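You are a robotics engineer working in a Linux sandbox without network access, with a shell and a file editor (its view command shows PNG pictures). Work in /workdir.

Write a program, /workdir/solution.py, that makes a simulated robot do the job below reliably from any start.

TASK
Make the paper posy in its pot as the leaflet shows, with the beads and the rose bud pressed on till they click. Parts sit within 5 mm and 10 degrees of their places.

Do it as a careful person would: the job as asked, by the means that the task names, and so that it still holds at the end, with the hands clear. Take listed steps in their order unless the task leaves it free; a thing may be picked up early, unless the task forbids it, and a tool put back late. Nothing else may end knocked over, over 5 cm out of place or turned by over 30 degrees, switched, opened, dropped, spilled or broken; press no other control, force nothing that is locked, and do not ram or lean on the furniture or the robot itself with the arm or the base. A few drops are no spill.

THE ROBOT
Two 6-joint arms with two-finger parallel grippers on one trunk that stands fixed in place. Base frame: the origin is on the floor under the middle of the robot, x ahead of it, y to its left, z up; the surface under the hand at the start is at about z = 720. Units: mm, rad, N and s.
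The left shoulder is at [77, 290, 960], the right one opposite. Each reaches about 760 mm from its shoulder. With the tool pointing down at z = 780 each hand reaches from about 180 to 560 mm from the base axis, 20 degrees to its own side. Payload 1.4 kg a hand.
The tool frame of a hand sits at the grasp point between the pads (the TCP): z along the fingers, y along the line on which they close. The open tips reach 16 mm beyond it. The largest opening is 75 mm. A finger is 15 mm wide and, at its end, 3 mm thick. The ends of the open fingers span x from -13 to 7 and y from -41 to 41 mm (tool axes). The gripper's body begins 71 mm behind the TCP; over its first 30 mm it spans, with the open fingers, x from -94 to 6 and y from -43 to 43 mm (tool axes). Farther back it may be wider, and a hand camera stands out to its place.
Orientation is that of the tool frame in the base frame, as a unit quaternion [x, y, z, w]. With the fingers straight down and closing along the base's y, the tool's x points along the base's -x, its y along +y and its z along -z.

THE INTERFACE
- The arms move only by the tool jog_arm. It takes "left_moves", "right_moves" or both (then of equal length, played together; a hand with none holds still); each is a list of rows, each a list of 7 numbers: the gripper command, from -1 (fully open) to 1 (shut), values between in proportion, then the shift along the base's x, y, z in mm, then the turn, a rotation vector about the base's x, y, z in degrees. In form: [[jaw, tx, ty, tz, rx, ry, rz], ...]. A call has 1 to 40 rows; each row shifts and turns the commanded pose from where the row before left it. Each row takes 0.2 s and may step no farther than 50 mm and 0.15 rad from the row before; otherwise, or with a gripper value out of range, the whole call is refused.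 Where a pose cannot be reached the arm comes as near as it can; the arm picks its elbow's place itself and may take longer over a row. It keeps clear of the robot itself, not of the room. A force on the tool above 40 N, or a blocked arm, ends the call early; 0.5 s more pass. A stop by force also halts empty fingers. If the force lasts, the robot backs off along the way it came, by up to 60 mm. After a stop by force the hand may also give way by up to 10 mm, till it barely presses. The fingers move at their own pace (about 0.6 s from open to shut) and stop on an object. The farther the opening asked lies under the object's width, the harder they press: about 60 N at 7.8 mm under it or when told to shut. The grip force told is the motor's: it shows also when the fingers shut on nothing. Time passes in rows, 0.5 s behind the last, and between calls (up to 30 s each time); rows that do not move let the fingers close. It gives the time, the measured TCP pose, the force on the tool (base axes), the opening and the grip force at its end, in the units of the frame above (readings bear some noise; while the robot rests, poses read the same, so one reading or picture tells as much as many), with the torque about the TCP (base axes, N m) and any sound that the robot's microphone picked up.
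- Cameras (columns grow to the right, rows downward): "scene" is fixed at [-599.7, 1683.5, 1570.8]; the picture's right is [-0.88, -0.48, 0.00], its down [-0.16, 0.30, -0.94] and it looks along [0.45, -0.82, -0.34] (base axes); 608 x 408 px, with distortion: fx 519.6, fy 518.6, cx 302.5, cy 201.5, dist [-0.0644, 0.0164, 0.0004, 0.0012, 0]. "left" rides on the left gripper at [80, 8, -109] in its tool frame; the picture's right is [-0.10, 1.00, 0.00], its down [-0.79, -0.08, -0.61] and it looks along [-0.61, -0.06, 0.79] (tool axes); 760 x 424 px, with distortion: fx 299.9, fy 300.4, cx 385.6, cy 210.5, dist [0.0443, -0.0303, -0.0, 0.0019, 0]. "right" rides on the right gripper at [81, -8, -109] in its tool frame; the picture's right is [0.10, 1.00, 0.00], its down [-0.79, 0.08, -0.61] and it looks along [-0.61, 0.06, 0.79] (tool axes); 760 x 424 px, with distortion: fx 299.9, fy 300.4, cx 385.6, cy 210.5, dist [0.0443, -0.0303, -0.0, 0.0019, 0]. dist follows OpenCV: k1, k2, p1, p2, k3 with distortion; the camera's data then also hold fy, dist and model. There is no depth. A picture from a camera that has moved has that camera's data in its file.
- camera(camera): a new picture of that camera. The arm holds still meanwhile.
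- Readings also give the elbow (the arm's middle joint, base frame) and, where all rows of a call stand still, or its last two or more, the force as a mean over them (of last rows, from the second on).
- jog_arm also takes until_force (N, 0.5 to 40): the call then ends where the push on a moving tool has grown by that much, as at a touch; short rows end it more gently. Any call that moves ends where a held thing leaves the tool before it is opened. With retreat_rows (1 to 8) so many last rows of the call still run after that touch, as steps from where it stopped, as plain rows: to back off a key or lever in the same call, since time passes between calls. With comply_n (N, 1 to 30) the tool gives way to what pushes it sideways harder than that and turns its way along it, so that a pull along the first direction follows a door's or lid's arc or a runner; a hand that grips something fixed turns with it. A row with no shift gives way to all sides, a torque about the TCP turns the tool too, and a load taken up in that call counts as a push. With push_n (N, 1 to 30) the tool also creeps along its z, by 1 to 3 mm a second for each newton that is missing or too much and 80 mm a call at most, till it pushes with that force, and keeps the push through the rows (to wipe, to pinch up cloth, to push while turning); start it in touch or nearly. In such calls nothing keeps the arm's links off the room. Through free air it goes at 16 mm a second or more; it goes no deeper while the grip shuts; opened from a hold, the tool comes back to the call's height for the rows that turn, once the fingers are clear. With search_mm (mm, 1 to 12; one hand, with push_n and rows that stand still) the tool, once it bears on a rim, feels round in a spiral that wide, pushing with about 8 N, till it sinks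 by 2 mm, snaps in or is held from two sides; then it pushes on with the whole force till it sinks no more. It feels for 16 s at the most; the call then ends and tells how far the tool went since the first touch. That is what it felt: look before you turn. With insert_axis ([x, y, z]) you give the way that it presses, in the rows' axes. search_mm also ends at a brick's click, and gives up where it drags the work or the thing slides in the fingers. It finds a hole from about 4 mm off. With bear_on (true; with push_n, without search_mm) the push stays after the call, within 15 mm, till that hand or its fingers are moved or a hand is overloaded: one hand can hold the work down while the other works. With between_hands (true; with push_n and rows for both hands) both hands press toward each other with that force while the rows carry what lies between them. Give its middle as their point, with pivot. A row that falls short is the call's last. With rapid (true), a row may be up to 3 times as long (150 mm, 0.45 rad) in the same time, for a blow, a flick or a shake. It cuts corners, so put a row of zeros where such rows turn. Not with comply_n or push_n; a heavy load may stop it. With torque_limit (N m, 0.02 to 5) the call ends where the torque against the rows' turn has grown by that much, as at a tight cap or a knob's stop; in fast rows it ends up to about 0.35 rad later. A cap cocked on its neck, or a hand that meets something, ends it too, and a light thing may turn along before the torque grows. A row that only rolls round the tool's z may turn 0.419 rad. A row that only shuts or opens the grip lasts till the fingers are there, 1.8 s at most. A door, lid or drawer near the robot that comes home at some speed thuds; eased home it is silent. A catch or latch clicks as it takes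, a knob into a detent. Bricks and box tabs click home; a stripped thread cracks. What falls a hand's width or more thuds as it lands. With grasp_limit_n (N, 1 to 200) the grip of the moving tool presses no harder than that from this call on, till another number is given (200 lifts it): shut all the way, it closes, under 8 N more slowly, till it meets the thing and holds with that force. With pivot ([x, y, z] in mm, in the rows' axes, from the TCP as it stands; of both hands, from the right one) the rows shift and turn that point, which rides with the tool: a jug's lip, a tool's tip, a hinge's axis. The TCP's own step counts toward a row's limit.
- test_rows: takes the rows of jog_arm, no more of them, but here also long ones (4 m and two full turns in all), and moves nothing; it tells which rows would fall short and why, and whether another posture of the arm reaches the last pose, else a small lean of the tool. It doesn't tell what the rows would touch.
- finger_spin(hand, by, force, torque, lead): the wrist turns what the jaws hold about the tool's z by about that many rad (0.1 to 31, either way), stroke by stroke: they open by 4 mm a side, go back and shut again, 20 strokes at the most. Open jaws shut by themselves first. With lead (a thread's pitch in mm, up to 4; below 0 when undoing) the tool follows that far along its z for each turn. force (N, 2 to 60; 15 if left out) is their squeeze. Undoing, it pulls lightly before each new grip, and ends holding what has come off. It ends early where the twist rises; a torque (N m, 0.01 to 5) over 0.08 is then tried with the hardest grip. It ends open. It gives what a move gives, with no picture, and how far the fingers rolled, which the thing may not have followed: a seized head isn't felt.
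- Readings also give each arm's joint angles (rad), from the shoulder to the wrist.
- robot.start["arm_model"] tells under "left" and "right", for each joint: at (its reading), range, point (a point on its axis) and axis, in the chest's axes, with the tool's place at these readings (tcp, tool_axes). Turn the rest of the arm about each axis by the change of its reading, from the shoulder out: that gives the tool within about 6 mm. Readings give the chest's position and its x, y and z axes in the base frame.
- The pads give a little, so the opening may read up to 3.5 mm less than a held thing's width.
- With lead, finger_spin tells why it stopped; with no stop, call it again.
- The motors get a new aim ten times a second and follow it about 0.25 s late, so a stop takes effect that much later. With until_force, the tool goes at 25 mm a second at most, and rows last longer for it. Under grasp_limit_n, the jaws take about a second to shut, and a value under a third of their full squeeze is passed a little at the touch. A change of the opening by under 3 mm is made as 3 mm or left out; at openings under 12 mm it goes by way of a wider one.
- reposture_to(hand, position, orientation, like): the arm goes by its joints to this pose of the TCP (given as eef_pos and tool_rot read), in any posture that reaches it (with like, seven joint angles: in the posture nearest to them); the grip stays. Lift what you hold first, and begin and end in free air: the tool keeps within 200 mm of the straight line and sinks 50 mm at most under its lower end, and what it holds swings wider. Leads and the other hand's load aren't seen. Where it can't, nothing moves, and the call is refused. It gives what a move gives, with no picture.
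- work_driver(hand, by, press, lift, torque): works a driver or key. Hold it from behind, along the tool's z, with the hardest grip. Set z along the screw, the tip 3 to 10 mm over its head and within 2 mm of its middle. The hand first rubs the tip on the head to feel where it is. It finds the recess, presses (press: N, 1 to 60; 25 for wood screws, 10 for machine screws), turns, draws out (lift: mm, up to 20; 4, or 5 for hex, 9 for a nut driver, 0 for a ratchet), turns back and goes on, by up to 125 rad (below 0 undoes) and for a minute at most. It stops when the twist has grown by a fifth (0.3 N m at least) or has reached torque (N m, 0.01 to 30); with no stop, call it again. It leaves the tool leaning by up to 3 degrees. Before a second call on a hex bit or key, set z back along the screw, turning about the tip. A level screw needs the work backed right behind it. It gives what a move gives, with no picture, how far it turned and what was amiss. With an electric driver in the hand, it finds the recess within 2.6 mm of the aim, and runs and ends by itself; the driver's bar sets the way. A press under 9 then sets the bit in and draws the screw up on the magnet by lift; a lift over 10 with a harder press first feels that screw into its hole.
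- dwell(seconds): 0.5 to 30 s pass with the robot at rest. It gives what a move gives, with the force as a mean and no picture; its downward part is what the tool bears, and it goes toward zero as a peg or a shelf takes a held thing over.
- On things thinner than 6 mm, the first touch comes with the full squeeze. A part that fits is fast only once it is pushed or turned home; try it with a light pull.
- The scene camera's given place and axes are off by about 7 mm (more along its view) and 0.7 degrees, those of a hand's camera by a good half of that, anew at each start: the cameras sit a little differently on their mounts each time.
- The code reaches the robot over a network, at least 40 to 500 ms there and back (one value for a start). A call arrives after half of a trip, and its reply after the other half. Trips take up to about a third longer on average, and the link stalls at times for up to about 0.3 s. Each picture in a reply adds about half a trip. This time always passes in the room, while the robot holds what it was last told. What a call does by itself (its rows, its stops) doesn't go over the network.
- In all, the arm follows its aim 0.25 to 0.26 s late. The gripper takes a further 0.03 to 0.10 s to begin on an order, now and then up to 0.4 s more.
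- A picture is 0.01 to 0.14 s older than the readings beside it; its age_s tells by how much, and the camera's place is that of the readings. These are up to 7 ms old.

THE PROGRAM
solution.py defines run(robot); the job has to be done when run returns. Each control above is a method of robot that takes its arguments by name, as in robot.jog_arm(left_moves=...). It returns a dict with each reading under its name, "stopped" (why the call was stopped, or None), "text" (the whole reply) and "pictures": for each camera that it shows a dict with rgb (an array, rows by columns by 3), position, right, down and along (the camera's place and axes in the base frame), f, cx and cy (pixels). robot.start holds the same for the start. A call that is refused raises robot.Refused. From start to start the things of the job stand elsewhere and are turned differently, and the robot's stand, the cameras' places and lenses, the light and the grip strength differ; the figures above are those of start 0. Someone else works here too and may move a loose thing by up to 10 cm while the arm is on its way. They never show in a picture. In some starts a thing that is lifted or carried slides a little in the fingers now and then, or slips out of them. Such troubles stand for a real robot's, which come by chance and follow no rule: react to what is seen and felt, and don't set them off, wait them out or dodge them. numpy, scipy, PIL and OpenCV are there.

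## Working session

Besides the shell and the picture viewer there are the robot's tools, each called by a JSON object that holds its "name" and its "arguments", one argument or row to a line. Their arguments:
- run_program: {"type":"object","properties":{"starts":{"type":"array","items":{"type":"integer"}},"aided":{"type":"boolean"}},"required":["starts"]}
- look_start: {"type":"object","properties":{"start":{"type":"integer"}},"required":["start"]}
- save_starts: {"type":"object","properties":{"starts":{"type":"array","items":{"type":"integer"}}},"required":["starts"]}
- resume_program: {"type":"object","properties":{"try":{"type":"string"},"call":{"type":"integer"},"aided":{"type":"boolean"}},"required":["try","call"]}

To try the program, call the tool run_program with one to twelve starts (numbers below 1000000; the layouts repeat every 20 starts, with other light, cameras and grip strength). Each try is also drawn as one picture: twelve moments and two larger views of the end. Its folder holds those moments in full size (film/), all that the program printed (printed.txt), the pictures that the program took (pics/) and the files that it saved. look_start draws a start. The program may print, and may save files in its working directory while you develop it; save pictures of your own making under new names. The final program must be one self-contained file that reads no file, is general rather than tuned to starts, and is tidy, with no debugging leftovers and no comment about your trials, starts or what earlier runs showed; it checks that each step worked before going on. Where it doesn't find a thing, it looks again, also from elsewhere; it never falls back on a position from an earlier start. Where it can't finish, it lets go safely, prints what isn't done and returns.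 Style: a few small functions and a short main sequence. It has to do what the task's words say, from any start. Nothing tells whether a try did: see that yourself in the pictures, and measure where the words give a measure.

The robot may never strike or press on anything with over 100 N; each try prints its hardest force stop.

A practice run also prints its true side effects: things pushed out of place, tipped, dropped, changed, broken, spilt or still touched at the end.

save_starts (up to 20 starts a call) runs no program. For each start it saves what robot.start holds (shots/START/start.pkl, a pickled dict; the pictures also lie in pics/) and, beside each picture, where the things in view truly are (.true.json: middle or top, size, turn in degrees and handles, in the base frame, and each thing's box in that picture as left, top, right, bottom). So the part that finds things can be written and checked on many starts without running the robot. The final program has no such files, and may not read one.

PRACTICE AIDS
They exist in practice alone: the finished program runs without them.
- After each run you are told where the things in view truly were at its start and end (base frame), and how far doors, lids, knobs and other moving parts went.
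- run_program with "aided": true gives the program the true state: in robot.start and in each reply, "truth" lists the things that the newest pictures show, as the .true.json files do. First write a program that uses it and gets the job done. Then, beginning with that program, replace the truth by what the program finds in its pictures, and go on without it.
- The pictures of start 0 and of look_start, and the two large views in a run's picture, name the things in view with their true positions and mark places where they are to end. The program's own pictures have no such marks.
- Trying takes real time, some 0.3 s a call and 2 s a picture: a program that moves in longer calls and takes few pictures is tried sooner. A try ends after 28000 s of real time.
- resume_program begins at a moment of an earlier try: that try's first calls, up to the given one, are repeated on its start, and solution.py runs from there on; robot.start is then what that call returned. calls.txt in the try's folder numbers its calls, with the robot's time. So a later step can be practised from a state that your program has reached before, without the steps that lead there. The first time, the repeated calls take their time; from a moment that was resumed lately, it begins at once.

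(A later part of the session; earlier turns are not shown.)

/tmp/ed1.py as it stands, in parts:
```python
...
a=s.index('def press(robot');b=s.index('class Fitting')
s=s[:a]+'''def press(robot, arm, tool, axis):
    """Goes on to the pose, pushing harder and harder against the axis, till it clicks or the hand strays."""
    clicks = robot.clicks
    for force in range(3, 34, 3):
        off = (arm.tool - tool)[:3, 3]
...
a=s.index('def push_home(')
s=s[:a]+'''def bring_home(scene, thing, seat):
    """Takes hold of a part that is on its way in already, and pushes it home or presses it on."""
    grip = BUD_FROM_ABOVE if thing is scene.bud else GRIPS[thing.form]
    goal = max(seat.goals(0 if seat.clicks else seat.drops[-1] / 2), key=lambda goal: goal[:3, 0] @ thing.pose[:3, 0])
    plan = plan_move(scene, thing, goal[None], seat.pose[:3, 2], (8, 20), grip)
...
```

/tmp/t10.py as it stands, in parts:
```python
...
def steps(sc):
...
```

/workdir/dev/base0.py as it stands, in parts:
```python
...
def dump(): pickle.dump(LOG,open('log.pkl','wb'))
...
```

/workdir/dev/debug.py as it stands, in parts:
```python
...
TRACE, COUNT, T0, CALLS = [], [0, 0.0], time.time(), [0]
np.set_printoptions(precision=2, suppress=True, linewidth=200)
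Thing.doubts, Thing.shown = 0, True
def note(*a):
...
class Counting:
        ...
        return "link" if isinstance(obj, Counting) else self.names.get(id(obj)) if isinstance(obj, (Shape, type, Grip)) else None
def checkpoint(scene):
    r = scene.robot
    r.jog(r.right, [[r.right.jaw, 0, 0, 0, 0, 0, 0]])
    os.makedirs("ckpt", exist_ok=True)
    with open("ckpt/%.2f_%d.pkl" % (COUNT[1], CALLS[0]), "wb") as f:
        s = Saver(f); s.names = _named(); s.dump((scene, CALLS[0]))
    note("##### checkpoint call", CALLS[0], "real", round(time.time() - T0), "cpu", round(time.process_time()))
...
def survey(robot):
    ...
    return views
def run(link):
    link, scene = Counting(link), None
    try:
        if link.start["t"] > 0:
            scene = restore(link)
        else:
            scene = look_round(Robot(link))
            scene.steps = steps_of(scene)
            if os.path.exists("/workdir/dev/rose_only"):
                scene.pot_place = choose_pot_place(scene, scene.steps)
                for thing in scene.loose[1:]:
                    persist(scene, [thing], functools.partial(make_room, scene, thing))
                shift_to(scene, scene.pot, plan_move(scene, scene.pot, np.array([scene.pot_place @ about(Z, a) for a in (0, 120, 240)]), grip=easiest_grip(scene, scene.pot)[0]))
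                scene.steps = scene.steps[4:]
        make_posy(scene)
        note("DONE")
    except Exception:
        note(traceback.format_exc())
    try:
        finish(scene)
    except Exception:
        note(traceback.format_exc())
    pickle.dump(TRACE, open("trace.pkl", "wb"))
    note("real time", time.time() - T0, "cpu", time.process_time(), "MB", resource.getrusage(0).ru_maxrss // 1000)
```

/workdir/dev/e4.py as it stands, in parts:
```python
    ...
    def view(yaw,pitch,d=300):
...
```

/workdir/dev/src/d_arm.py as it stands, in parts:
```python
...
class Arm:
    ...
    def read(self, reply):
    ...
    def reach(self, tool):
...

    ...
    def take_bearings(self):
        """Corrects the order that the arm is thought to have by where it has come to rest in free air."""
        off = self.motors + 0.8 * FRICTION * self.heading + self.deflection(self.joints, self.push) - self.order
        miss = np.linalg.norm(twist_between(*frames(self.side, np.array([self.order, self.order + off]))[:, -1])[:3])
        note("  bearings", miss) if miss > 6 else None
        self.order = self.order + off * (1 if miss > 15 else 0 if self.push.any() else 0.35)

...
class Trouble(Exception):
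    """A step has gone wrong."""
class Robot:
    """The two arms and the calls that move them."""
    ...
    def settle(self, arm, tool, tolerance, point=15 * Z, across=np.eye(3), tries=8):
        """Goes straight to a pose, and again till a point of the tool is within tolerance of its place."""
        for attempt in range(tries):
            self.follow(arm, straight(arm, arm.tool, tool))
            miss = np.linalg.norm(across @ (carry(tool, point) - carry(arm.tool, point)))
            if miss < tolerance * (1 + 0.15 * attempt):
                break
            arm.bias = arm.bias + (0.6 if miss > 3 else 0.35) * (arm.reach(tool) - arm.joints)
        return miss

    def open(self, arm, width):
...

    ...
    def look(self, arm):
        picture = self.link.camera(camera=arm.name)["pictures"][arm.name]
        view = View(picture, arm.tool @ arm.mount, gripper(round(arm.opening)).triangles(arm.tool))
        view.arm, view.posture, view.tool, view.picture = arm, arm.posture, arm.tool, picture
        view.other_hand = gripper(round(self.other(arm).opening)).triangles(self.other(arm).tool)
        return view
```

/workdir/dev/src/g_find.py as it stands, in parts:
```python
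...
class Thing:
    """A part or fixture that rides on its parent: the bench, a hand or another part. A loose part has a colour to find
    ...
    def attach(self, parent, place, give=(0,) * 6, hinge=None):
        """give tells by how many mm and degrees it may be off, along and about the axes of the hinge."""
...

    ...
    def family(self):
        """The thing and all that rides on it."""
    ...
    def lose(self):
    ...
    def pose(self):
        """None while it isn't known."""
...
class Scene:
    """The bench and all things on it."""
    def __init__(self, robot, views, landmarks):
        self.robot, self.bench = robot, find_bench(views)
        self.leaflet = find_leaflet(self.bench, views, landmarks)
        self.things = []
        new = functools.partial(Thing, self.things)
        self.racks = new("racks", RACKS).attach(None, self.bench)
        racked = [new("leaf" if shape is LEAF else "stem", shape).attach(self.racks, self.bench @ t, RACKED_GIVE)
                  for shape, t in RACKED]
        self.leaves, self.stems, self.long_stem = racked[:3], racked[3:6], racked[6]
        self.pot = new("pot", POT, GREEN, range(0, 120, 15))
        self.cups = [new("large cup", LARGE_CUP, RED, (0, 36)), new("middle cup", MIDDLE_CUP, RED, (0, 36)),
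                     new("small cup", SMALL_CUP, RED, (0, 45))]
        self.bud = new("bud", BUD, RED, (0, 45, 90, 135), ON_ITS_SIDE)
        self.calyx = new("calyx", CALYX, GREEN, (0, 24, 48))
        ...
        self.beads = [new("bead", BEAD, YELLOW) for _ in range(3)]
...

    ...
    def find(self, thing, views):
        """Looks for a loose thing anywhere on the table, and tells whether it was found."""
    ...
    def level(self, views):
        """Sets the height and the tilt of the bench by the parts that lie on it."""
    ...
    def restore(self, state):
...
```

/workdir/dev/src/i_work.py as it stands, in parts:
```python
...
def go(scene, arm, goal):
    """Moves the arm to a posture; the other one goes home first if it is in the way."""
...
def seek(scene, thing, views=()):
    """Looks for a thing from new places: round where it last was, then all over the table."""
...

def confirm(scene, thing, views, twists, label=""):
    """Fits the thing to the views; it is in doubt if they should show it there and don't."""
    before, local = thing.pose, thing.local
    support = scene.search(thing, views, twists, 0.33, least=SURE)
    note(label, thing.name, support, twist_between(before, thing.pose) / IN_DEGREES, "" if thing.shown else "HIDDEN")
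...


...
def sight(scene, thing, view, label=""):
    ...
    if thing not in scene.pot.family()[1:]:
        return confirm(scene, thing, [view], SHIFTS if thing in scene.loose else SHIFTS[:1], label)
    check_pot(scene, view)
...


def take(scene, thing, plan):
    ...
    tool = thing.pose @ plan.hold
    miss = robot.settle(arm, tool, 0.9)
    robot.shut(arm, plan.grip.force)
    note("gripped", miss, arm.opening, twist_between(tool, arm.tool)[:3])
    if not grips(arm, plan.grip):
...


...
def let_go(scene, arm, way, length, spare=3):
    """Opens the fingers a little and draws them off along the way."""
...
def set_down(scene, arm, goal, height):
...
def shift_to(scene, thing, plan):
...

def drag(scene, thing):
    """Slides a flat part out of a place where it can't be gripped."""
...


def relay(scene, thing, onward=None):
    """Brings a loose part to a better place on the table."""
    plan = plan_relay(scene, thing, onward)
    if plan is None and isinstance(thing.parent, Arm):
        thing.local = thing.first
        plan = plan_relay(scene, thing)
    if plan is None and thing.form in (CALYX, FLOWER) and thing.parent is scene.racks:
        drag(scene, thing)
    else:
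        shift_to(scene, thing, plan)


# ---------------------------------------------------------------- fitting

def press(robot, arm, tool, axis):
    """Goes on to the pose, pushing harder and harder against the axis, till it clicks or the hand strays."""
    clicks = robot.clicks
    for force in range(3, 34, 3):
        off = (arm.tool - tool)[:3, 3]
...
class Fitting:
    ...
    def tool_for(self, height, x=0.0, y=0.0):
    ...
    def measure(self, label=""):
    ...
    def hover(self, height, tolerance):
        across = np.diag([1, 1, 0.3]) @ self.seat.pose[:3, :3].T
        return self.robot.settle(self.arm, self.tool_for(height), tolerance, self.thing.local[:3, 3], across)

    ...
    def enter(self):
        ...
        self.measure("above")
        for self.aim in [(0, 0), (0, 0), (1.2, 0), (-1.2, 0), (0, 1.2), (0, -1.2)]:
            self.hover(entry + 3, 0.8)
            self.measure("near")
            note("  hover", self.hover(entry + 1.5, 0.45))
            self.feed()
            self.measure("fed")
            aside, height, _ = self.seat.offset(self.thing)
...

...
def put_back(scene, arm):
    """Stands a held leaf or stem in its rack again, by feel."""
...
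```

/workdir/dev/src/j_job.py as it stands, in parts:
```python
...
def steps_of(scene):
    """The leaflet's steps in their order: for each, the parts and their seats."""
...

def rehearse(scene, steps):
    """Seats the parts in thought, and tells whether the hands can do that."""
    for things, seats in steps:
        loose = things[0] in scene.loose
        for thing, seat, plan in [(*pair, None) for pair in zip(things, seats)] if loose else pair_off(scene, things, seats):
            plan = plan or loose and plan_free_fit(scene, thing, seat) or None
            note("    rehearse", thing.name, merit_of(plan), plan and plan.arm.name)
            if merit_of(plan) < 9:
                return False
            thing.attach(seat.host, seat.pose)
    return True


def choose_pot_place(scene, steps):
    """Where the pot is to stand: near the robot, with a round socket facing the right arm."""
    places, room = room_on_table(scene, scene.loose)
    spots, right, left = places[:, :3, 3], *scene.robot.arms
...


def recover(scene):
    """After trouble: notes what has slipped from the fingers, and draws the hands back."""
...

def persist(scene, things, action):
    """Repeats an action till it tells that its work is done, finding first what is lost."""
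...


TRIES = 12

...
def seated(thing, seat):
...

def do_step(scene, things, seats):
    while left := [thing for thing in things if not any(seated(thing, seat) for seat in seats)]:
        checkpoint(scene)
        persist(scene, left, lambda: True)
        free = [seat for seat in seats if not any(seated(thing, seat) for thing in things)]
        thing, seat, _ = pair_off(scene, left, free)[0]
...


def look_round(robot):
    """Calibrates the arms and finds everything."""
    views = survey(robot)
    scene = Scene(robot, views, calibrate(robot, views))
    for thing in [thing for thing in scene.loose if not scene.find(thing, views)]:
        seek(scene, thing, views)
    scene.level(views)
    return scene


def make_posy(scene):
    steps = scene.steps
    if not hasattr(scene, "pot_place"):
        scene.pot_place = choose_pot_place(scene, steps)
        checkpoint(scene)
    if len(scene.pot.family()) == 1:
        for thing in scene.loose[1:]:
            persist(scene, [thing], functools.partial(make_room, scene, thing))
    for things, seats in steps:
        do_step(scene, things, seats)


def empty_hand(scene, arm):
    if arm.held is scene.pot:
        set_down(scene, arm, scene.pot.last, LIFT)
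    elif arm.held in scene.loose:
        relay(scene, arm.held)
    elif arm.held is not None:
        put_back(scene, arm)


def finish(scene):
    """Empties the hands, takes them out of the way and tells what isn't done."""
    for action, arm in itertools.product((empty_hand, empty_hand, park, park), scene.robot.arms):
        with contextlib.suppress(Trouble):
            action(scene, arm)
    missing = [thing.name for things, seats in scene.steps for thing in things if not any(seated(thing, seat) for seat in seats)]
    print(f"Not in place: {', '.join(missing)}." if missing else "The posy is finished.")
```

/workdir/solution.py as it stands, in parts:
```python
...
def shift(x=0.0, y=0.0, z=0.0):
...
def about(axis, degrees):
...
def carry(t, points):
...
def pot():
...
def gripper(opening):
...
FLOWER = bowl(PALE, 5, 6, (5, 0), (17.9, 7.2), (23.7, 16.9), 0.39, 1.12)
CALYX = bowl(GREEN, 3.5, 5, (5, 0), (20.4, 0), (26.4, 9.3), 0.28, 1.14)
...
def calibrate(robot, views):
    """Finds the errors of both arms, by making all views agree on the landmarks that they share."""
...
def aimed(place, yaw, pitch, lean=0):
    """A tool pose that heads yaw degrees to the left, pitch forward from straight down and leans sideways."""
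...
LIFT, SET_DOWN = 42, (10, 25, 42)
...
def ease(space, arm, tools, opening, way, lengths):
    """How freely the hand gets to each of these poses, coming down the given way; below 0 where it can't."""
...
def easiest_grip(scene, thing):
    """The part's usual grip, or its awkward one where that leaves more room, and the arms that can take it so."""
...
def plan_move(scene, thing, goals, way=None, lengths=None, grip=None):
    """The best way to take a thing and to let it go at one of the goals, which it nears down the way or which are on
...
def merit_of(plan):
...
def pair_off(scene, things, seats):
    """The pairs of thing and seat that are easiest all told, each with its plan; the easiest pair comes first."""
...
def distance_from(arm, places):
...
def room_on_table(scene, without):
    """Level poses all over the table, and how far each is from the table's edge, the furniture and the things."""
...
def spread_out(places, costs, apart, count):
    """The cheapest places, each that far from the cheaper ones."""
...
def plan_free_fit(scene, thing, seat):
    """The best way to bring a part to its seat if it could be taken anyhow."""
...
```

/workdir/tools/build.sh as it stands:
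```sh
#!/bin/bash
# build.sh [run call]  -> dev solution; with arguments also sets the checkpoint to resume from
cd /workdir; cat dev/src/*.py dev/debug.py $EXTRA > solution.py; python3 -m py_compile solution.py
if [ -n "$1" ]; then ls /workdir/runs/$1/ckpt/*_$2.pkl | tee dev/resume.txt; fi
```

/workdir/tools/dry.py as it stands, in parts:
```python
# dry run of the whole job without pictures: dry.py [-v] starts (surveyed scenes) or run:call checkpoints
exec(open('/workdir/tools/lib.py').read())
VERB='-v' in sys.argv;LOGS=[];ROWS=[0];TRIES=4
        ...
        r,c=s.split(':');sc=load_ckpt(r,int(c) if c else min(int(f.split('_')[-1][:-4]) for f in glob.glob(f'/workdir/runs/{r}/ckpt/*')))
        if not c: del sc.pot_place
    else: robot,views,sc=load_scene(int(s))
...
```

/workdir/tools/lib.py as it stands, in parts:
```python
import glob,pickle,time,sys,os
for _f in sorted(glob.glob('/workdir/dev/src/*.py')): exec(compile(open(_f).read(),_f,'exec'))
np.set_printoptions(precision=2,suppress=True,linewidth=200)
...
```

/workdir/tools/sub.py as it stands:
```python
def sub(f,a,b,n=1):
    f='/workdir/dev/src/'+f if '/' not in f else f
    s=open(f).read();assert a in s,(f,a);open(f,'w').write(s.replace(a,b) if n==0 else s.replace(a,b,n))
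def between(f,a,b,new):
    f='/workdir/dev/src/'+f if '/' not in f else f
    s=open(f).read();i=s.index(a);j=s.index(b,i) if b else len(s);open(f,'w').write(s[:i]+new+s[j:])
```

```bash
cd /workdir && cat > /tmp/e1.py <<'EOF'
import sys; sys.path.insert(0, "/workdir/tools")
from sub import sub, between
sub('d_arm.py', '''        note("  bearings", miss) if miss > 6 else None
''', '''        note("  bearings", miss) if miss > 6 else None  #dev
''')
sub('d_arm.py', '''            arm.bias = arm.bias + (0.6 if miss > 3 else 0.35) * (arm.reach(tool) - arm.joints)
        return miss
''', '''            arm.bias = arm.bias + (0.6 if miss > 3 else 0.35) * (arm.reach(tool) - arm.joints)
        self.miss = miss  #dev
''')
sub('i_work.py', '''    before, local = thing.pose, thing.local
''', '''    before = thing.pose  #dev
    local = thing.local
''')
sub('i_work.py', "    miss = robot.settle(arm, tool, 0.9)", "    robot.settle(arm, tool, 0.9)")
sub('i_work.py', 'note("gripped", miss,', 'note("gripped", robot.miss,')
sub('i_work.py', "        return self.robot.settle(self.arm, self.tool_for(height)", "        self.robot.settle(self.arm, self.tool_for(height)")
sub('i_work.py', '''        for self.aim in [(0, 0), (0, 0), (1.2, 0), (-1.2, 0), (0, 1.2), (0, -1.2)]:
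''', '''        for aim in AIMS:
            self.aim = aim
''')
sub('i_work.py', '''            note("  hover", self.hover(entry + 1.5, 0.45))
''', '''            self.hover(entry + 1.5, 0.45)
            note("  hover", self.robot.miss)
''')
sub('i_work.py', '''# ---------------------------------------------------------------- fitting

''', '''# ---------------------------------------------------------------- fitting

AIMS = [(0, 0), (0, 0), (1.2, 0), (-1.2, 0), (0, 1.2), (0, -1.2)]


''')
sub('i_work.py', '''def drag(scene, thing):''', '''def lay_down(scene, arm):
    """Puts what the hand holds on a free spot of the table, however it sits in the fingers."""
    thing, up = arm.held, scene.bench[:3, 2]
    places, room = room_on_table(scene, [thing])
    costs = abs(distance_from(arm, places[:, :3, 3]) - 370) - 3 * np.minimum(room - thing.radius, 70)
    points, space = np.r_[arm.carried, gripper(round(arm.opening)).corners], scene.space([thing])
    tools = [aimed((0, 0, 0), yaw, pitch) for yaw in range(-90, 91, 30) for pitch in (0, 15, 30)]
    tools = np.array([shift(z=1 - carry(tool, points)[:, 2].min()) @ tool for tool in tools])
    tools = np.concatenate([place @ tools for place in spread_out(places, costs, 40, 10)])
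    tool = tools[ease(space, arm, shift(z=2) @ tools, arm.grip.width + 10, up, SET_DOWN).argmax()]
    note("===== lay down", thing.name, tool[:3, 3])
    go(scene, arm, arm.reach(pose(up * LIFT) @ tool))
    scene.robot.settle(arm, tool, 1.5, tries=3)
    thing.lose()
    let_go(scene, arm, up, LIFT, 9)


def drag(scene, thing):''')
sub('i_work.py', '''    if plan is None and thing.form in (CALYX, FLOWER) and thing.parent is scene.racks:
        drag(scene, thing)
''', '''    if plan is None and isinstance(thing.parent, Arm):
        lay_down(scene, thing.parent)
    elif plan is None and thing.form in (CALYX, FLOWER) and thing.parent is scene.racks:
        drag(scene, thing)
''')
between('j_job.py', 'def rehearse(', 'def choose_pot_place', '''def rehearse(scene, steps):
    """Seats the parts in thought, and tells whether the hands can do that."""
    for things, seats in steps:
        if things[0] in scene.loose:
            fits = ((thing, seat, plan_free_fit(scene, thing, seat)) for thing, seat in zip(things, seats))
        else:
            fits = pair_off(scene, things, seats)
        for thing, seat, plan in fits:
            note("    rehearse", thing.name, merit_of(plan), plan and plan.arm.name)
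            if merit_of(plan) < 9:
                return False
            thing.attach(seat.host, seat.pose)
    return True


''')
between('j_job.py', 'def look_round(', None, '''def look_round(robot):
    """Calibrates the arms and finds everything."""
    views = survey(robot)
    scene = Scene(robot, views, calibrate(robot, views))
    for thing in [thing for thing in scene.loose if not scene.find(thing, views)]:
        seek(scene, thing, views)
    scene.level(views)
    scene.steps = steps_of(scene)
    return scene


def clear_place(scene):
    """Chooses the posy's place and moves the parts that lie there."""
    scene.pot_place = choose_pot_place(scene, scene.steps)
    checkpoint(scene)
    for thing in scene.loose[1:]:
        persist(scene, [thing], functools.partial(make_room, scene, thing))


def empty_hand(scene, arm):
    if arm.held is scene.pot:
        set_down(scene, arm, scene.pot.last, LIFT)
    elif arm.held in scene.loose:
        relay(scene, arm.held)
    elif arm.held is not None:
        put_back(scene, arm)


def finish(scene):
    """Empties the hands, takes them out of the way and tells what isn't done."""
    for arm in scene.robot.arms:
        for action in (empty_hand, empty_hand, lay_down, lay_down):
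            if arm.held is not None:
                attempt(scene, functools.partial(action, scene, arm))
    for arm in scene.robot.arms * 2:
        attempt(scene, functools.partial(park, scene, arm))
    missing = [thing.name for things, seats in scene.steps for thing in unseated(things, seats)]
    print(f"Not in place: {', '.join(missing)}." if missing else "The posy is finished.")


def run(robot):
    try:
        scene = look_round(Robot(robot))
    except Trouble as trouble:
        print(f"Nothing is done: {trouble}.")
        return
    try:
        clear_place(scene)
        for things, seats in scene.steps:
            do_step(scene, things, seats)
    except Trouble as trouble:
        print(f"Stopped: {trouble}.")
    finally:
        finish(scene)
''')
between('j_job.py', 'def persist(', 'TRIES = 12', '''def attempt(scene, action):
    """What the action returns; None after trouble, from which the hands are drawn back."""
    try:
        return action()
    except Trouble as trouble:
        note("TROUBLE", trouble)
        print(f"Trouble: {trouble}.")
    with contextlib.suppress(Trouble):
        recover(scene)
    return None


def find_lost(scene, things):
    for thing in [scene.pot, *things]:
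        if thing.pose is None:
            seek(scene, thing)


def persist(scene, thing, action):
    """Repeats an action on a thing till it tells that its work is done, finding first what is lost."""
    for _ in range(TRIES):
        find_lost(scene, [thing])
        if attempt(scene, action):
            return
    raise Trouble(f"the {thing.name} isn't done after {TRIES} tries")


''')
sub('j_job.py', 'persist(scene, [thing], ', 'persist(scene, thing, ', 0)
sub('j_job.py', '        persist(scene, left, lambda: True)\n', '        find_lost(scene, left)\n')
sub('j_job.py', '''def do_step(scene, things, seats):
    while left := [thing for thing in things if not any(seated(thing, seat) for seat in seats)]:
''', '''def unseated(things, seats):
    return [thing for thing in things if not any(seated(thing, seat) for seat in seats)]


def do_step(scene, things, seats):
    while left := unseated(things, seats):
''')
sub('d_arm.py', 'for attempt in range(tries):', 'for count in range(tries):')
sub('d_arm.py', '(1 + 0.15 * attempt)', '(1 + 0.15 * count)')
sub('g_find.py', '''        self.things = []
''', '''        self.things, self.steps, self.pot_place = [], [], None
''')
between('/workdir/dev/debug.py', 'def run(link):', None, '''def make_posy(scene):
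    if getattr(scene, "pot_place", None) is None:
        clear_place(scene)
    elif len(scene.pot.family()) == 1:
        for thing in scene.loose[1:]:
            persist(scene, thing, functools.partial(make_room, scene, thing))
    for things, seats in scene.steps:
        do_step(scene, things, seats)
def run(link):
    link, scene = Counting(link), None
    try:
        if link.start["t"] > 0:
            scene = restore(link)
        else:
            scene = look_round(Robot(link))
            if os.path.exists("/workdir/dev/rose_only"):
                clear_place(scene)
                shift_to(scene, scene.pot, plan_move(scene, scene.pot, np.array([scene.pot_place @ about(Z, a) for a in (0, 120, 240)]), grip=easiest_grip(scene, scene.pot)[0]))
                scene.steps = scene.steps[4:]
        make_posy(scene)
        note("DONE")
    except Exception:
        note(traceback.format_exc())
    try:
        finish(scene)
    except Exception:
        note(traceback.format_exc())
    pickle.dump(TRACE, open("trace.pkl", "wb"))
    note("real time", time.time() - T0, "cpu", time.process_time(), "MB", resource.getrusage(0).ru_maxrss // 1000)
''')
sub('/workdir/dev/debug.py', 'Thing.doubts, Thing.shown = 0, True', 'Thing.doubts, Thing.shown, Robot.miss = 0, True, 0')
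EOF
python /tmp/e1.py
cat > tools/final.py <<'EOF'
# final.py [out]: strips the development lines from dev/src and writes the tidy program
import ast, glob, re, sys, builtins
out = sys.argv[1] if len(sys.argv) > 1 else "/workdir/solution.py"
src = "".join(open(f).read() for f in sorted(glob.glob("/workdir/dev/src/*.py")))
lines = src.split("\n"); drop = set()
for node in ast.walk(ast.parse(src)):
    if isinstance(node, ast.Expr) and isinstance(node.value, ast.Call) and getattr(node.value.func, "id", "") in ("note", "shot", "trace", "heard", "checkpoint"):
        drop |= set(range(node.lineno - 1, node.end_lineno))
s = "\n".join(l for k, l in enumerate(lines) if k not in drop and not l.endswith("#dev"))
s = re.sub(r', "(seen|close|lifted|carried|set down|pot)"\)', ")", s)
s = re.sub(r'measure\("\w+"\)', "measure()", s).replace(', label=""', "").replace(", label)", ")")
s = s.replace("view.arm, view.posture, view.tool, view.picture = arm, arm.posture, arm.tool, picture", "view.arm, view.posture, view.tool, view.picture = arm, arm.posture, arm.tool, picture")
s = re.sub(r"\n{4,}", "\n\n\n", s).rstrip("\n") + "\n"
open(out, "w").write(s)
tree = ast.parse(s)
loads = [n.id for n in ast.walk(tree) if isinstance(n, ast.Name) and isinstance(n.ctx, ast.Load)]
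attrs = [n.attr for n in ast.walk(tree) if isinstance(n, ast.Attribute) and isinstance(n.ctx, ast.Load)]
known = set(dir(builtins)) | {n.id for n in ast.walk(tree) if isinstance(n, ast.Name) and not isinstance(n.ctx, ast.Load)} | {n.arg for n in ast.walk(tree) if isinstance(n, ast.arg)}
known |= {n.name for n in ast.walk(tree) if isinstance(n, (ast.FunctionDef, ast.ClassDef, ast.ExceptHandler))} | {(a.asname or a.name) for n in ast.walk(tree) if isinstance(n, (ast.Import, ast.ImportFrom)) for a in n.names}
print("undefined:", sorted(set(loads) - known))
print("unused defs:", [n.name for n in ast.walk(tree) if isinstance(n, (ast.FunctionDef, ast.ClassDef)) and n.name not in loads + attrs and not n.name.startswith("__")])
print("unused attrs:", sorted({n.attr for n in ast.walk(tree) if isinstance(n, ast.Attribute) and isinstance(n.ctx, ast.Store)} - set(attrs)))
print("unused globals:", [t.id for n in tree.body if isinstance(n, ast.Assign) for x in n.targets for t in ast.walk(x) if isinstance(t, ast.Name) and t.id not in loads])
for f in ast.walk(tree):
    if isinstance(f, ast.FunctionDef):
        used = {n.id for n in ast.walk(f) if isinstance(n, ast.Name) and isinstance(n.ctx, ast.Load)}
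        idle = ({n.id for n in ast.walk(f) if isinstance(n, ast.Name) and isinstance(n.ctx, ast.Store)} | {n.arg for n in ast.walk(f) if isinstance(n, ast.arg)}) - used - {"_", "self"}
        if idle: print("unused in", f.name, idle)
print(len(s.split("\n")), "lines; longest", max(map(len, s.split("\n"))), "; over 130:", [k + 1 for k, l in enumerate(s.split("\n")) if len(l) > 130])
EOF
python tools/final.py /tmp/final.py; cat /tmp/dryA.txt /tmp/dryB.txt | cut -c1-220
```

```text
undefined: []
unused defs: []
unused attrs: ['torque']
unused globals: []
2315 lines; longest 147 ; over 130: [161, 1021, 1202, 1289, 1299, 1342, 1535, 2038]
```

```bash
cd /workdir; ps aux | grep dry | head; sleep 240; cat /tmp/dryA.txt /tmp/dryB.txt | cut -c1-220; cat tools/lib.py | head -30
```

```text
agent    10525  0.0  0.1   5260  4184 ?        S    05:40   0:00 /bin/bash tools/dryall.sh
agent    10661  0.0  0.0   4320  2604 ?        S    05:41   0:00 grep dry
2 DONE cpu 71 rows s 998 moves 7 low ['move bead left 9.9 [343.   54.3]'] []
5 DONE cpu 77 rows s 936 moves 4 low ['move bead right 10.3 [ 428.8 -269.8]'] []
9 DONE cpu 67 rows s 916 moves 4 low ['move bead left 6.5 [339.   30.9]'] []
3 DONE cpu 66 rows s 937 moves 5 low [] []
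4 DONE cpu 87 rows s 1002 moves 7 low [] []
13 DONE cpu 70 rows s 912 moves 5 low [] []
16 DONE cpu 65 rows s 1003 moves 8 low [] []
021_start11: DONE cpu 61 rows s 848 moves 2 low [] []
import glob,pickle,time,sys,os
for _f in sorted(glob.glob('/workdir/dev/src/*.py')): exec(compile(open(_f).read(),_f,'exec'))
np.set_printoptions(precision=2,suppress=True,linewidth=200)
from PIL import Image
def note(*a): print(*[np.round(x,2) if isinstance(x,(float,np.floating)) else x for x in a])
def sheet(ims,cols,out='/workdir/view/a.png'):
    h=max(i.shape[0] for i in ims);w=max(i.shape[1] for i in ims);S=np.zeros((h*((len(ims)+cols-1)//cols),w*cols,3),np.uint8)
    for k,i in enumerate(ims): S[k//cols*h:k//cols*h+i.shape[0],k%cols*w:k%cols*w+i.shape[1]]=i
    Image.fromarray(S).save(out)
def overlay(view,things,c,mm=40,size=480,gain=1.4,screens=()):
    half=max(10,int(mm*300/max(view.depth(np.array(c,float)),40)));s=size/2/half
    x0,y0=np.round(view.project(np.array(c,float))-half).astype(int)
    M=np.array([[s,0,-x0*s+(s-1)/2],[0,s,-y0*s+(s-1)/2]],float)
    im=cv2.warpAffine(np.uint8(view.raw),M,(size,size),flags=cv2.INTER_CUBIC);im=(255*(im/255.)**(1/gain)).astype(np.uint8)
    for k,(shape,T) in enumerate(things):
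        cs=carry(T,shape.corners);o=Outline(shape,cs,view,screens,spacing=max(1.2,5/s))
        for p in o.pixels(cs)@M[:,:2].T+M[:,2]: cv2.circle(im,tuple(np.round(p*16).astype(int)),11,[(0,255,255),(255,0,255)][k%2],-1,cv2.LINE_AA,4)
    return np.ascontiguousarray(im[::-1,::-1])
class _L: pass
def trace(*a): pass
def load_survey(s,fresh=False):
    d=pickle.load(open(sorted(glob.glob(f'/workdir/runs/*_start{s}/survey.pkl'))[0],'rb'))
    link=_L();link.start=d['start'];robot=Robot(link);views=[]
    for p in d['views']:
        v=View(p['picture'],p['camera'],p['jaws']);v.arm,v.posture,v.tool,v.picture=getattr(robot,p['arm']),p['posture'],p['tool'],p['picture'];views.append(v)
    f=f'/workdir/data/sv{s}.pkl'
    if fresh or not os.path.exists(f):
        pts=calibrate(robot,views);pickle.dump(([a.errors for a in robot.arms],[(v.camera,v.tool,v.jaws) for v in views],pts),open(f,'wb'))
    e,c,robot.points=pickle.load(open(f,'rb'))
    for a,x in zip(robot.arms,e): a.errors=x;a.motors=a.motors_for(home(a))
```

```bash
cd /workdir && cat /tmp/dryA.txt /tmp/dryB.txt | cut -c1-160; pkill -f tools/dry.py; sed -i 's/^VERB=/exec(open("\/workdir\/dev\/debug.py").read().split("def make_posy")[1].split("def run")[0].join(["def make_posy",""]))\nVERB=/' tools/dry.py; sed -i 's/if not c: del sc.pot_place/if not c: sc.pot_place=None/' tools/dry.py; sed -i '/^        self.torque = /s/$/  #dev/' dev/src/d_arm.py; tools/build.sh; cp -r dev/src dev/saved/src_029; ls dev; df -h /workdir | tail -1
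```

```text
2 DONE cpu 71 rows s 998 moves 7 low ['move bead left 9.9 [343.   54.3]'] []
5 DONE cpu 77 rows s 936 moves 4 low ['move bead right 10.3 [ 428.8 -269.8]'] []
9 DONE cpu 67 rows s 916 moves 4 low ['move bead left 6.5 [339.   30.9]'] []
3 DONE cpu 66 rows s 937 moves 5 low [] []
4 DONE cpu 87 rows s 1002 moves 7 low [] []
13 DONE cpu 70 rows s 912 moves 5 low [] []
16 DONE cpu 65 rows s 1003 moves 8 low [] []
021_start11: DONE cpu 61 rows s 848 moves 2 low [] []
base0.py
debug.py
e1.py
e2.py
e3.py
e4.py
e5.py
e6.py
e7.py
e8.py
kin0.py
resume.txt
saved
src
src_v1
/dev/vda        252G   11G   71G  13% /
```

{"name": "run_program", "arguments": {
  "starts": [65,67,32,34,35,36,37,38]
}}

```text
start 65: the program ran to its end; ended at 2217 s after 879 calls; force stops 0; side effects: none; picture: runs/029_start65/film.png
truly, at the start (base frame, mm): posy pot middle [424.0, -341.0, 763.0], turned -117.0 degrees; paper leaf middle [539.0, -307.0, 782.0], turned 0.0 degrees; paper leaf middle [539.0, -373.0, 782.0], turned 0.0 degrees; paper leaf middle [539.0, -439.0, 782.0], turned 0.0 degrees; short stem middle [540.0, 102.0, 770.0], turned -90.0 degrees; star flower middle [431.0, -130.0, 728.0], turned 113.0 degrees; short stem middle [540.0, 52.0, 770.0], turned -90.0 degrees; star flower middle [500.0, -508.0, 728.0], turned -12.0 degrees; short stem middle [540.0, 2.0, 770.0], turned -90.0 degrees; star flower middle [386.0, -486.0, 728.0], turned -166.0 degrees; long stem middle [540.0, -48.0, 791.0], turned -90.0 degrees; rose calyx middle [748.0, 97.0, 725.0], turned -29.0 degrees; large petal cup middle [408.0, 107.0, 733.0], turned 146.0 degrees; middle petal cup middle [558.0, -150.0, 733.0], turned -176.0 degrees; small petal cup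 middle [670.0, -490.0, 732.0], turned 156.0 degrees; yellow bead middle [477.0, 113.0, 727.0], turned -97.0 degrees
truly, at the end (base frame, mm): posy pot middle [397.0, -113.0, 763.0], turned 120.0 degrees; paper leaf middle [458.0, -80.0, 821.0], turned -150.0 degrees; paper leaf middle [337.0, -79.0, 821.0], turned 150.0 degrees; paper leaf middle [397.0, -182.0, 821.0], turned -90.0 degrees; star flower middle [349.0, -142.0, 858.0], turned 32.0 degrees; short stem middle [397.0, -74.0, 823.0], turned 138.0 degrees; star flower middle [397.0, -57.0, 858.0], turned 101.0 degrees; short stem middle [431.0, -133.0, 823.0], turned -100.0 degrees; star flower middle [446.0, -142.0, 858.0], turned -93.0 degrees; long stem middle [397.0, -113.0, 848.0], turned -120.0 degrees; rose calyx middle [707.0, 101.0, 725.0], turned -23.0 degrees; large petal cup middle [408.0, 107.0, 733.0], turned 146.0 degrees; middle petal cup middle [558.0, -150.0, 733.0], turned -176.0 degrees; small petal cup middle [670.0, -490.0, 732.0], turned 156.0 degrees; yellow bead middle [397.0, -56.0, 862.0], turned -144.0 degrees; yellow bead middle [446.0, -143.0, 862.0], turned 33.0 degrees
Trouble: the star flower isn't where it should be.
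Not in place: calyx, large cup, middle cup, small cup, bud.

start 67: the program ran to its end; ended at 1956 s after 850 calls; force stops 0; side effects: none; picture: runs/029_start67/film.png
truly, at the start (base frame, mm): posy pot middle [496.0, -80.0, 763.0], turned -88.0 degrees; paper leaf middle [489.0, -207.0, 782.0], turned 0.0 degrees; paper leaf middle [489.0, -273.0, 782.0], turned 0.0 degrees; paper leaf middle [489.0, -339.0, 782.0], turned 0.0 degrees; short stem middle [490.0, 202.0, 770.0], turned -90.0 degrees; star flower middle [327.0, -204.0, 728.0], turned -4.0 degrees; short stem middle [490.0, 152.0, 770.0], turned -90.0 degrees; star flower middle [353.0, -100.0, 728.0], turned 143.0 degrees; short stem middle [490.0, 102.0, 770.0], turned -90.0 degrees; star flower middle [356.0, -412.0, 728.0], turned 27.0 degrees; long stem middle [490.0, 52.0, 791.0], turned -90.0 degrees; rose calyx middle [372.0, 206.0, 725.0], turned 175.0 degrees; large petal cup middle [594.0, 151.0, 733.0], turned 161.0 degrees; middle petal cup middle [339.0, 103.0, 733.0], turned 114.0 degrees; small petal cup middle [397.0, 36.0, 732.0], turned -107.0 degrees; yellow bead middle [305.0, 23.0, 727.0], turned -86.0 degrees
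truly, at the end (base frame, mm): posy pot middle [366.0, -99.0, 763.0], turned 121.0 degrees; paper leaf middle [367.0, -168.0, 821.0], turned -89.0 degrees; paper leaf middle [306.0, -66.0, 821.0], turned -29.0 degrees; paper leaf middle [425.0, -64.0, 821.0], turned 31.0 degrees; short stem middle [365.0, -60.0, 823.0], turned 5.0 degrees; star flower middle [365.0, -43.0, 858.0], turned 150.0 degrees; short stem middle [333.0, -119.0, 823.0], turned 162.0 degrees; star flower middle [318.0, -128.0, 858.0], turned -39.0 degrees; short stem middle [400.0, -118.0, 823.0], turned -111.0 degrees; star flower middle [415.0, -126.0, 858.0], turned 34.0 degrees; long stem middle [365.0, -99.0, 848.0], turned -165.0 degrees; rose calyx middle [363.0, -96.0, 890.0], turned 113.0 degrees; large petal cup middle [363.0, -98.0, 902.0], turned 108.0 degrees; middle petal cup middle [363.0, -98.0, 906.0], turned 99.0 degrees; small petal cup middle [363.0, -98.0, 909.0], turned -61.0 degrees; yellow bead middle [416.0, -126.0, 862.0], turned -112.0 degrees
Trouble: the left arm was stopped: out of reach.
Trouble: the bud isn't where it should be.
The posy is finished.

start 32: the program ran to its end; ended at 439 s after 265 calls; force stops 11, the hardest at 42 N; side effects: none; picture: runs/029_start32/film.png
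truly, at the start (base frame, mm): posy pot middle [493.0, -44.0, 763.0], turned 104.0 degrees; paper leaf middle [489.0, -207.0, 782.0], turned 0.0 degrees; paper leaf middle [489.0, -273.0, 782.0], turned 0.0 degrees; paper leaf middle [489.0, -339.0, 782.0], turned 0.0 degrees; short stem middle [490.0, 202.0, 770.0], turned -90.0 degrees; star flower middle [410.0, -337.0, 728.0], turned 132.0 degrees; short stem middle [490.0, 152.0, 770.0], turned -90.0 degrees; star flower middle [296.0, -351.0, 728.0], turned -169.0 degrees; short stem middle [490.0, 102.0, 770.0], turned -90.0 degrees; star flower middle [665.0, -361.0, 728.0], turned -7.0 degrees; long stem middle [490.0, 52.0, 791.0], turned -90.0 degrees; rose calyx middle [417.0, 161.0, 725.0], turned 133.0 degrees; large petal cup middle [311.0, 0.0, 733.0], turned -179.0 degrees; middle petal cup middle [384.0, -110.0, 733.0], turned -122.0 degrees; small petal cup middle [525.0, -144.0, 732.0], turned 20.0 degrees; yellow bead middle [562.0, -269.0, 727.0], turned -140.0 degrees
truly, at the end (base frame, mm): posy pot middle [435.0, -27.0, 763.0], turned 105.0 degrees; paper leaf middle [489.0, -207.0, 782.0], turned 0.0 degrees; paper leaf middle [489.0, -273.0, 782.0], turned 0.0 degrees; paper leaf middle [489.0, -339.0, 782.0], turned 0.0 degrees; short stem middle [490.0, 202.0, 770.0], turned -90.0 degrees; star flower middle [410.0, -337.0, 728.0], turned 132.0 degrees; short stem middle [490.0, 152.0, 770.0], turned -90.0 degrees; star flower middle [296.0, -351.0, 728.0], turned -169.0 degrees; short stem middle [490.0, 102.0, 770.0], turned -90.0 degrees; star flower middle [665.0, -361.0, 728.0], turned -7.0 degrees; long stem middle [490.0, 52.0, 791.0], turned -90.0 degrees; rose calyx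 middle [417.0, 161.0, 725.0], turned 133.0 degrees; large petal cup middle [311.0, 0.0, 733.0], turned -179.0 degrees; middle petal cup middle [380.0, -103.0, 733.0], turned -107.0 degrees; small petal cup middle [525.0, -144.0, 732.0], turned 20.0 degrees; yellow bead middle [562.0, -269.0, 727.0], turned -140.0 degrees
Trouble: the fingers missed the middle cup.
Trouble: the right arm was stopped: stopped in row 4 (right hand): the force on the tool passed its limit at 41 N (the readings are from after the stop); the commanded pose is now the measured one.
Trouble: the right arm was stopped: stopped in row 4 (right hand): the force on the tool passed its limit at 42 N (the readings are from after the stop); the commanded pose is now the measured one.
Trouble: the right arm was stopped: stopped in row 5 (right hand): the force on the tool passed its limit at 42 N (the readings are from after the stop); the commanded pose is now the measured one.
Trouble: the right arm was stopped: stopped in row 5 (right hand): the force on the tool passed its limit at 42 N (the readings are from after the stop); the commanded pose is now the measured one.
Trouble: the right arm was stopped: stopped in row 5 (right hand): the force on the tool passed its limit at 40 N (the readings are from after the stop); the commanded pose is now the measured one.
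Trouble: the right arm was stopped: stopped in row 5 (right hand): the force on the tool passed its limit at 40 N (the readings are from after the stop); the commanded pose is now the measured one.
Trouble: the right arm was stopped: stopped in row 3 (right hand): the force on the tool passed its limit at 40 N (the readings are from after the stop); the commanded pose is now the measured one.
Trouble: the right arm was stopped: stopped in row 5 (right hand): the force on the tool passed its limit at 40 N (the readings are from after the stop); the commanded pose is now the measured one.
Trouble: the right arm was stopped: stopped in row 5 (right hand): the force on the tool passed its limit at 40 N (the readings are from after the stop); the commanded pose is now the measured one.
Trouble: the right arm was stopped: stopped in row 5 (right hand): the force on the tool passed its limit at 42 N (the readings are from after the stop); the commanded pose is now the measured one.
Trouble: the right arm was stopped: stopped in row 4 (right hand): the force on the tool passed its limit at 41 N (the readings are from after the stop); the commanded pose is now the measured one.
Not in place: leaf, leaf, leaf, stem, stem, stem, star flower, star flower, star flower, bead, bead, bead, stem, calyx, large cup, middle cup, small cup, bud.

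start 34: the program ran to its end; ended at 1881 s after 973 calls; force stops 0; side effects: none; picture: runs/029_start34/film.png
truly, at the start (base frame, mm): posy pot middle [558.0, -113.0, 763.0], turned -86.0 degrees; paper leaf middle [539.0, -257.0, 782.0], turned 0.0 degrees; paper leaf middle [539.0, -323.0, 782.0], turned 0.0 degrees; paper leaf middle [539.0, -389.0, 782.0], turned 0.0 degrees; short stem middle [540.0, 152.0, 770.0], turned -90.0 degrees; star flower middle [350.0, -288.0, 728.0], turned -62.0 degrees; short stem middle [540.0, 102.0, 770.0], turned -90.0 degrees; star flower middle [472.0, -461.0, 728.0], turned -160.0 degrees; short stem middle [540.0, 52.0, 770.0], turned -90.0 degrees; star flower middle [469.0, -282.0, 728.0], turned 176.0 degrees; long stem middle [540.0, 2.0, 791.0], turned -90.0 degrees; rose calyx middle [660.0, 147.0, 725.0], turned -98.0 degrees; large petal cup middle [378.0, -18.0, 733.0], turned -25.0 degrees; middle petal cup middle [370.0, 180.0, 733.0], turned 54.0 degrees; small petal cup middle [356.0, -163.0, 732.0], turned 88.0 degrees; yellow bead middle [463.0, -50.0, 727.0], turned 86.0 degrees
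truly, at the end (base frame, mm): posy pot middle [395.0, -94.0, 763.0], turned -119.0 degrees; paper leaf middle [454.0, -58.0, 821.0], turned 31.0 degrees; paper leaf middle [334.0, -62.0, 821.0], turned 151.0 degrees; paper leaf middle [398.0, -163.0, 821.0], turned -89.0 degrees; short stem middle [362.0, -114.0, 823.0], turned 161.0 degrees; star flower middle [347.0, -123.0, 858.0], turned 98.0 degrees; short stem middle [394.0, -55.0, 823.0], turned 148.0 degrees; star flower middle [395.0, -38.0, 858.0], turned -86.0 degrees; short stem middle [429.0, -113.0, 823.0], turned -117.0 degrees; star flower middle [444.0, -121.0, 858.0], turned 165.0 degrees; long stem middle [395.0, -94.0, 848.0], turned -121.0 degrees; rose calyx middle [393.0, -95.0, 890.0], turned -173.0 degrees; large petal cup middle [395.0, -95.0, 902.0], turned -19.0 degrees; middle petal cup middle [395.0, -94.0, 906.0], turned 43.0 degrees; small petal cup middle [395.0, -94.0, 909.0], turned -160.0 degrees; yellow bead middle [395.0, -37.0, 862.0], turned 50.0 degrees
Trouble: the bead isn't where it should be.
The posy is finished.

start 35: the program ran to its end; ended at 1604 s after 838 calls; force stops 0; side effects: none; picture: runs/029_start35/film.png
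truly, at the start (base frame, mm): posy pot middle [510.0, -45.0, 763.0], turned 123.0 degrees; paper leaf middle [489.0, -207.0, 782.0], turned 0.0 degrees; paper leaf middle [489.0, -273.0, 782.0], turned 0.0 degrees; paper leaf middle [489.0, -339.0, 782.0], turned 0.0 degrees; short stem middle [490.0, 202.0, 770.0], turned -90.0 degrees; star flower middle [375.0, -145.0, 728.0], turned 84.0 degrees; short stem middle [490.0, 152.0, 770.0], turned -90.0 degrees; star flower middle [381.0, -221.0, 728.0], turned 1.0 degrees; short stem middle [490.0, 102.0, 770.0], turned -90.0 degrees; star flower middle [368.0, -298.0, 728.0], turned 105.0 degrees; long stem middle [490.0, 52.0, 791.0], turned -90.0 degrees; rose calyx middle [623.0, 211.0, 725.0], turned 134.0 degrees; large petal cup middle [347.0, 172.0, 733.0], turned 177.0 degrees; middle petal cup middle [340.0, 37.0, 733.0], turned -53.0 degrees; small petal cup middle [528.0, -161.0, 732.0], turned -33.0 degrees; yellow bead middle [381.0, -71.0, 727.0], turned -33.0 degrees
truly, at the end (base frame, mm): posy pot middle [386.0, -91.0, 763.0], turned -117.0 degrees; paper leaf middle [390.0, -159.0, 821.0], turned 93.0 degrees; paper leaf middle [444.0, -53.0, 821.0], turned 33.0 degrees; paper leaf middle [325.0, -60.0, 821.0], turned -27.0 degrees; short stem middle [384.0, -52.0, 823.0], turned 9.0 degrees; star flower middle [382.0, -34.0, 858.0], turned 158.0 degrees; short stem middle [354.0, -112.0, 823.0], turned 162.0 degrees; star flower middle [339.0, -122.0, 858.0], turned -140.0 degrees; short stem middle [421.0, -108.0, 823.0], turned -117.0 degrees; star flower middle [436.0, -116.0, 858.0], turned 43.0 degrees; long stem middle [386.0, -91.0, 848.0], turned -148.0 degrees; rose calyx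 middle [388.0, -91.0, 890.0], turned 11.0 degrees; large petal cup middle [386.0, -91.0, 902.0], turned 124.0 degrees; middle petal cup middle [387.0, -91.0, 906.0], turned -40.0 degrees; small petal cup middle [387.0, -91.0, 909.0], turned -45.0 degrees; yellow bead middle [338.0, -122.0, 862.0], turned -73.0 degrees
The posy is finished.

start 36: the program ran to its end; ended at 2208 s after 977 calls; force stops 0; side effects: none; picture: runs/029_start36/film.png
truly, at the start (base frame, mm): posy pot middle [528.0, -204.0, 763.0], turned -5.0 degrees; paper leaf middle [539.0, -307.0, 782.0], turned 0.0 degrees; paper leaf middle [539.0, -373.0, 782.0], turned 0.0 degrees; paper leaf middle [539.0, -439.0, 782.0], turned 0.0 degrees; short stem middle [540.0, 102.0, 770.0], turned -90.0 degrees; star flower middle [319.0, -122.0, 728.0], turned -83.0 degrees; short stem middle [540.0, 52.0, 770.0], turned -90.0 degrees; star flower middle [625.0, -443.0, 728.0], turned -60.0 degrees; short stem middle [540.0, 2.0, 770.0], turned -90.0 degrees; star flower middle [483.0, -521.0, 728.0], turned 71.0 degrees; long stem middle [540.0, -48.0, 791.0], turned -90.0 degrees; rose calyx middle [393.0, -93.0, 725.0], turned 5.0 degrees; large petal cup middle [409.0, 7.0, 733.0], turned -97.0 degrees; middle petal cup middle [576.0, 150.0, 733.0], turned 176.0 degrees; small petal cup middle [418.0, -210.0, 732.0], turned -47.0 degrees; yellow bead middle [476.0, -109.0, 727.0], turned 171.0 degrees
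truly, at the end (base frame, mm): posy pot middle [395.0, -100.0, 763.0], turned 121.0 degrees; paper leaf middle [454.0, -65.0, 821.0], turned 31.0 degrees; paper leaf middle [396.0, -169.0, 821.0], turned 91.0 degrees; paper leaf middle [335.0, -66.0, 821.0], turned 151.0 degrees; short stem middle [395.0, -61.0, 823.0], turned 139.0 degrees; star flower middle [347.0, -129.0, 858.0], turned 155.0 degrees; short stem middle [362.0, -120.0, 823.0], turned 158.0 degrees; star flower middle [445.0, -126.0, 858.0], turned 44.0 degrees; short stem middle [429.0, -119.0, 823.0], turned -112.0 degrees; star flower middle [394.0, -44.0, 858.0], turned 146.0 degrees; long stem middle [422.0, -126.0, 854.0], turned -166.0 degrees; rose calyx middle [439.0, -145.0, 888.0], turned -128.0 degrees; large petal cup middle [445.0, -148.0, 897.0], turned -173.0 degrees; middle petal cup middle [447.0, -150.0, 900.0], turned 57.0 degrees; small petal cup middle [449.0, -152.0, 903.0], turned -141.0 degrees; yellow bead middle [446.0, -127.0, 862.0], turned -27.0 degrees
Trouble: the fingers missed the stem.
Trouble: the bud isn't where it should be.
Not in place: bud.

start 37: the program ran to its end; ended at 1633 s after 858 calls; force stops 0; side effects: none; picture: runs/029_start37/film.png
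truly, at the start (base frame, mm): posy pot middle [559.0, -60.0, 763.0], turned 157.0 degrees; paper leaf middle [539.0, -157.0, 782.0], turned 0.0 degrees; paper leaf middle [539.0, -223.0, 782.0], turned 0.0 degrees; paper leaf middle [539.0, -289.0, 782.0], turned 0.0 degrees; short stem middle [540.0, 252.0, 770.0], turned -90.0 degrees; star flower middle [391.0, 167.0, 728.0], turned -29.0 degrees; short stem middle [540.0, 202.0, 770.0], turned -90.0 degrees; star flower middle [630.0, -351.0, 728.0], turned -93.0 degrees; short stem middle [540.0, 152.0, 770.0], turned -90.0 degrees; star flower middle [341.0, -123.0, 728.0], turned 27.0 degrees; long stem middle [540.0, 102.0, 791.0], turned -90.0 degrees; rose calyx middle [625.0, 259.0, 725.0], turned 11.0 degrees; large petal cup middle [354.0, 257.0, 733.0], turned -171.0 degrees; middle petal cup middle [418.0, 13.0, 733.0], turned -169.0 degrees; small petal cup middle [595.0, -204.0, 732.0], turned 145.0 degrees; yellow bead middle [493.0, -189.0, 727.0], turned -41.0 degrees
truly, at the end (base frame, mm): posy pot middle [398.0, -102.0, 763.0], turned 1.0 degrees; paper leaf middle [399.0, -171.0, 821.0], turned -89.0 degrees; paper leaf middle [457.0, -67.0, 821.0], turned -149.0 degrees; paper leaf middle [338.0, -69.0, 821.0], turned 151.0 degrees; short stem middle [398.0, -64.0, 823.0], turned 148.0 degrees; star flower middle [398.0, -46.0, 858.0], turned 144.0 degrees; short stem middle [365.0, -123.0, 823.0], turned -173.0 degrees; star flower middle [447.0, -129.0, 858.0], turned -102.0 degrees; short stem middle [432.0, -121.0, 823.0], turned -122.0 degrees; star flower middle [350.0, -132.0, 858.0], turned -149.0 degrees; long stem middle [397.0, -103.0, 848.0], turned -173.0 degrees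; rose calyx middle [397.0, -105.0, 890.0], turned -70.0 degrees; large petal cup middle [396.0, -103.0, 902.0], turned 128.0 degrees; middle petal cup middle [396.0, -103.0, 906.0], turned -145.0 degrees; small petal cup middle [396.0, -103.0, 910.0], turned 39.0 degrees; yellow bead middle [350.0, -133.0, 862.0], turned 96.0 degrees
Trouble: the stem isn't where it should be.
The posy is finished.

start 38: the program ran to its end; ended at 1721 s after 898 calls; force stops 0; side effects: none; picture: runs/029_start38/film.png
truly, at the start (base frame, mm): posy pot middle [573.0, -106.0, 763.0], turned -178.0 degrees; paper leaf middle [539.0, -257.0, 782.0], turned 0.0 degrees; paper leaf middle [539.0, -323.0, 782.0], turned 0.0 degrees; paper leaf middle [539.0, -389.0, 782.0], turned 0.0 degrees; short stem middle [540.0, 152.0, 770.0], turned -90.0 degrees; star flower middle [477.0, -414.0, 728.0], turned -145.0 degrees; short stem middle [540.0, 102.0, 770.0], turned -90.0 degrees; star flower middle [352.0, -453.0, 728.0], turned 91.0 degrees; short stem middle [540.0, 52.0, 770.0], turned -90.0 degrees; star flower middle [635.0, -434.0, 728.0], turned -33.0 degrees; long stem middle [540.0, 2.0, 791.0], turned -90.0 degrees; rose calyx middle [434.0, 97.0, 725.0], turned -52.0 degrees; large petal cup middle [400.0, -1.0, 733.0], turned 33.0 degrees; middle petal cup middle [434.0, -228.0, 733.0], turned -118.0 degrees; small petal cup middle [426.0, -163.0, 732.0], turned 129.0 degrees; yellow bead middle [468.0, -36.0, 727.0], turned -87.0 degrees
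truly, at the end (base frame, mm): posy pot middle [399.0, -42.0, 763.0], turned 8.0 degrees; paper leaf middle [409.0, -110.0, 821.0], turned -82.0 degrees; paper leaf middle [452.0, 2.0, 821.0], turned -142.0 degrees; paper leaf middle [335.0, -17.0, 821.0], turned 158.0 degrees; short stem middle [394.0, -3.0, 823.0], turned 151.0 degrees; star flower middle [355.0, -77.0, 858.0], turned 30.0 degrees; short stem middle [369.0, -66.0, 823.0], turned 162.0 degrees; star flower middle [451.0, -62.0, 858.0], turned 154.0 degrees; short stem middle [435.0, -56.0, 823.0], turned -108.0 degrees; star flower middle [392.0, 14.0, 858.0], turned 48.0 degrees; long stem middle [399.0, -42.0, 848.0], turned -129.0 degrees; rose calyx middle [399.0, -44.0, 890.0], turned -114.0 degrees; large petal cup middle [399.0, -42.0, 902.0], turned 66.0 degrees; middle petal cup middle [399.0, -41.0, 906.0], turned -98.0 degrees; small petal cup middle [399.0, -41.0, 909.0], turned -105.0 degrees; yellow bead middle [452.0, -63.0, 862.0], turned -157.0 degrees
Trouble: the fingers missed the stem.
The posy is finished.
```

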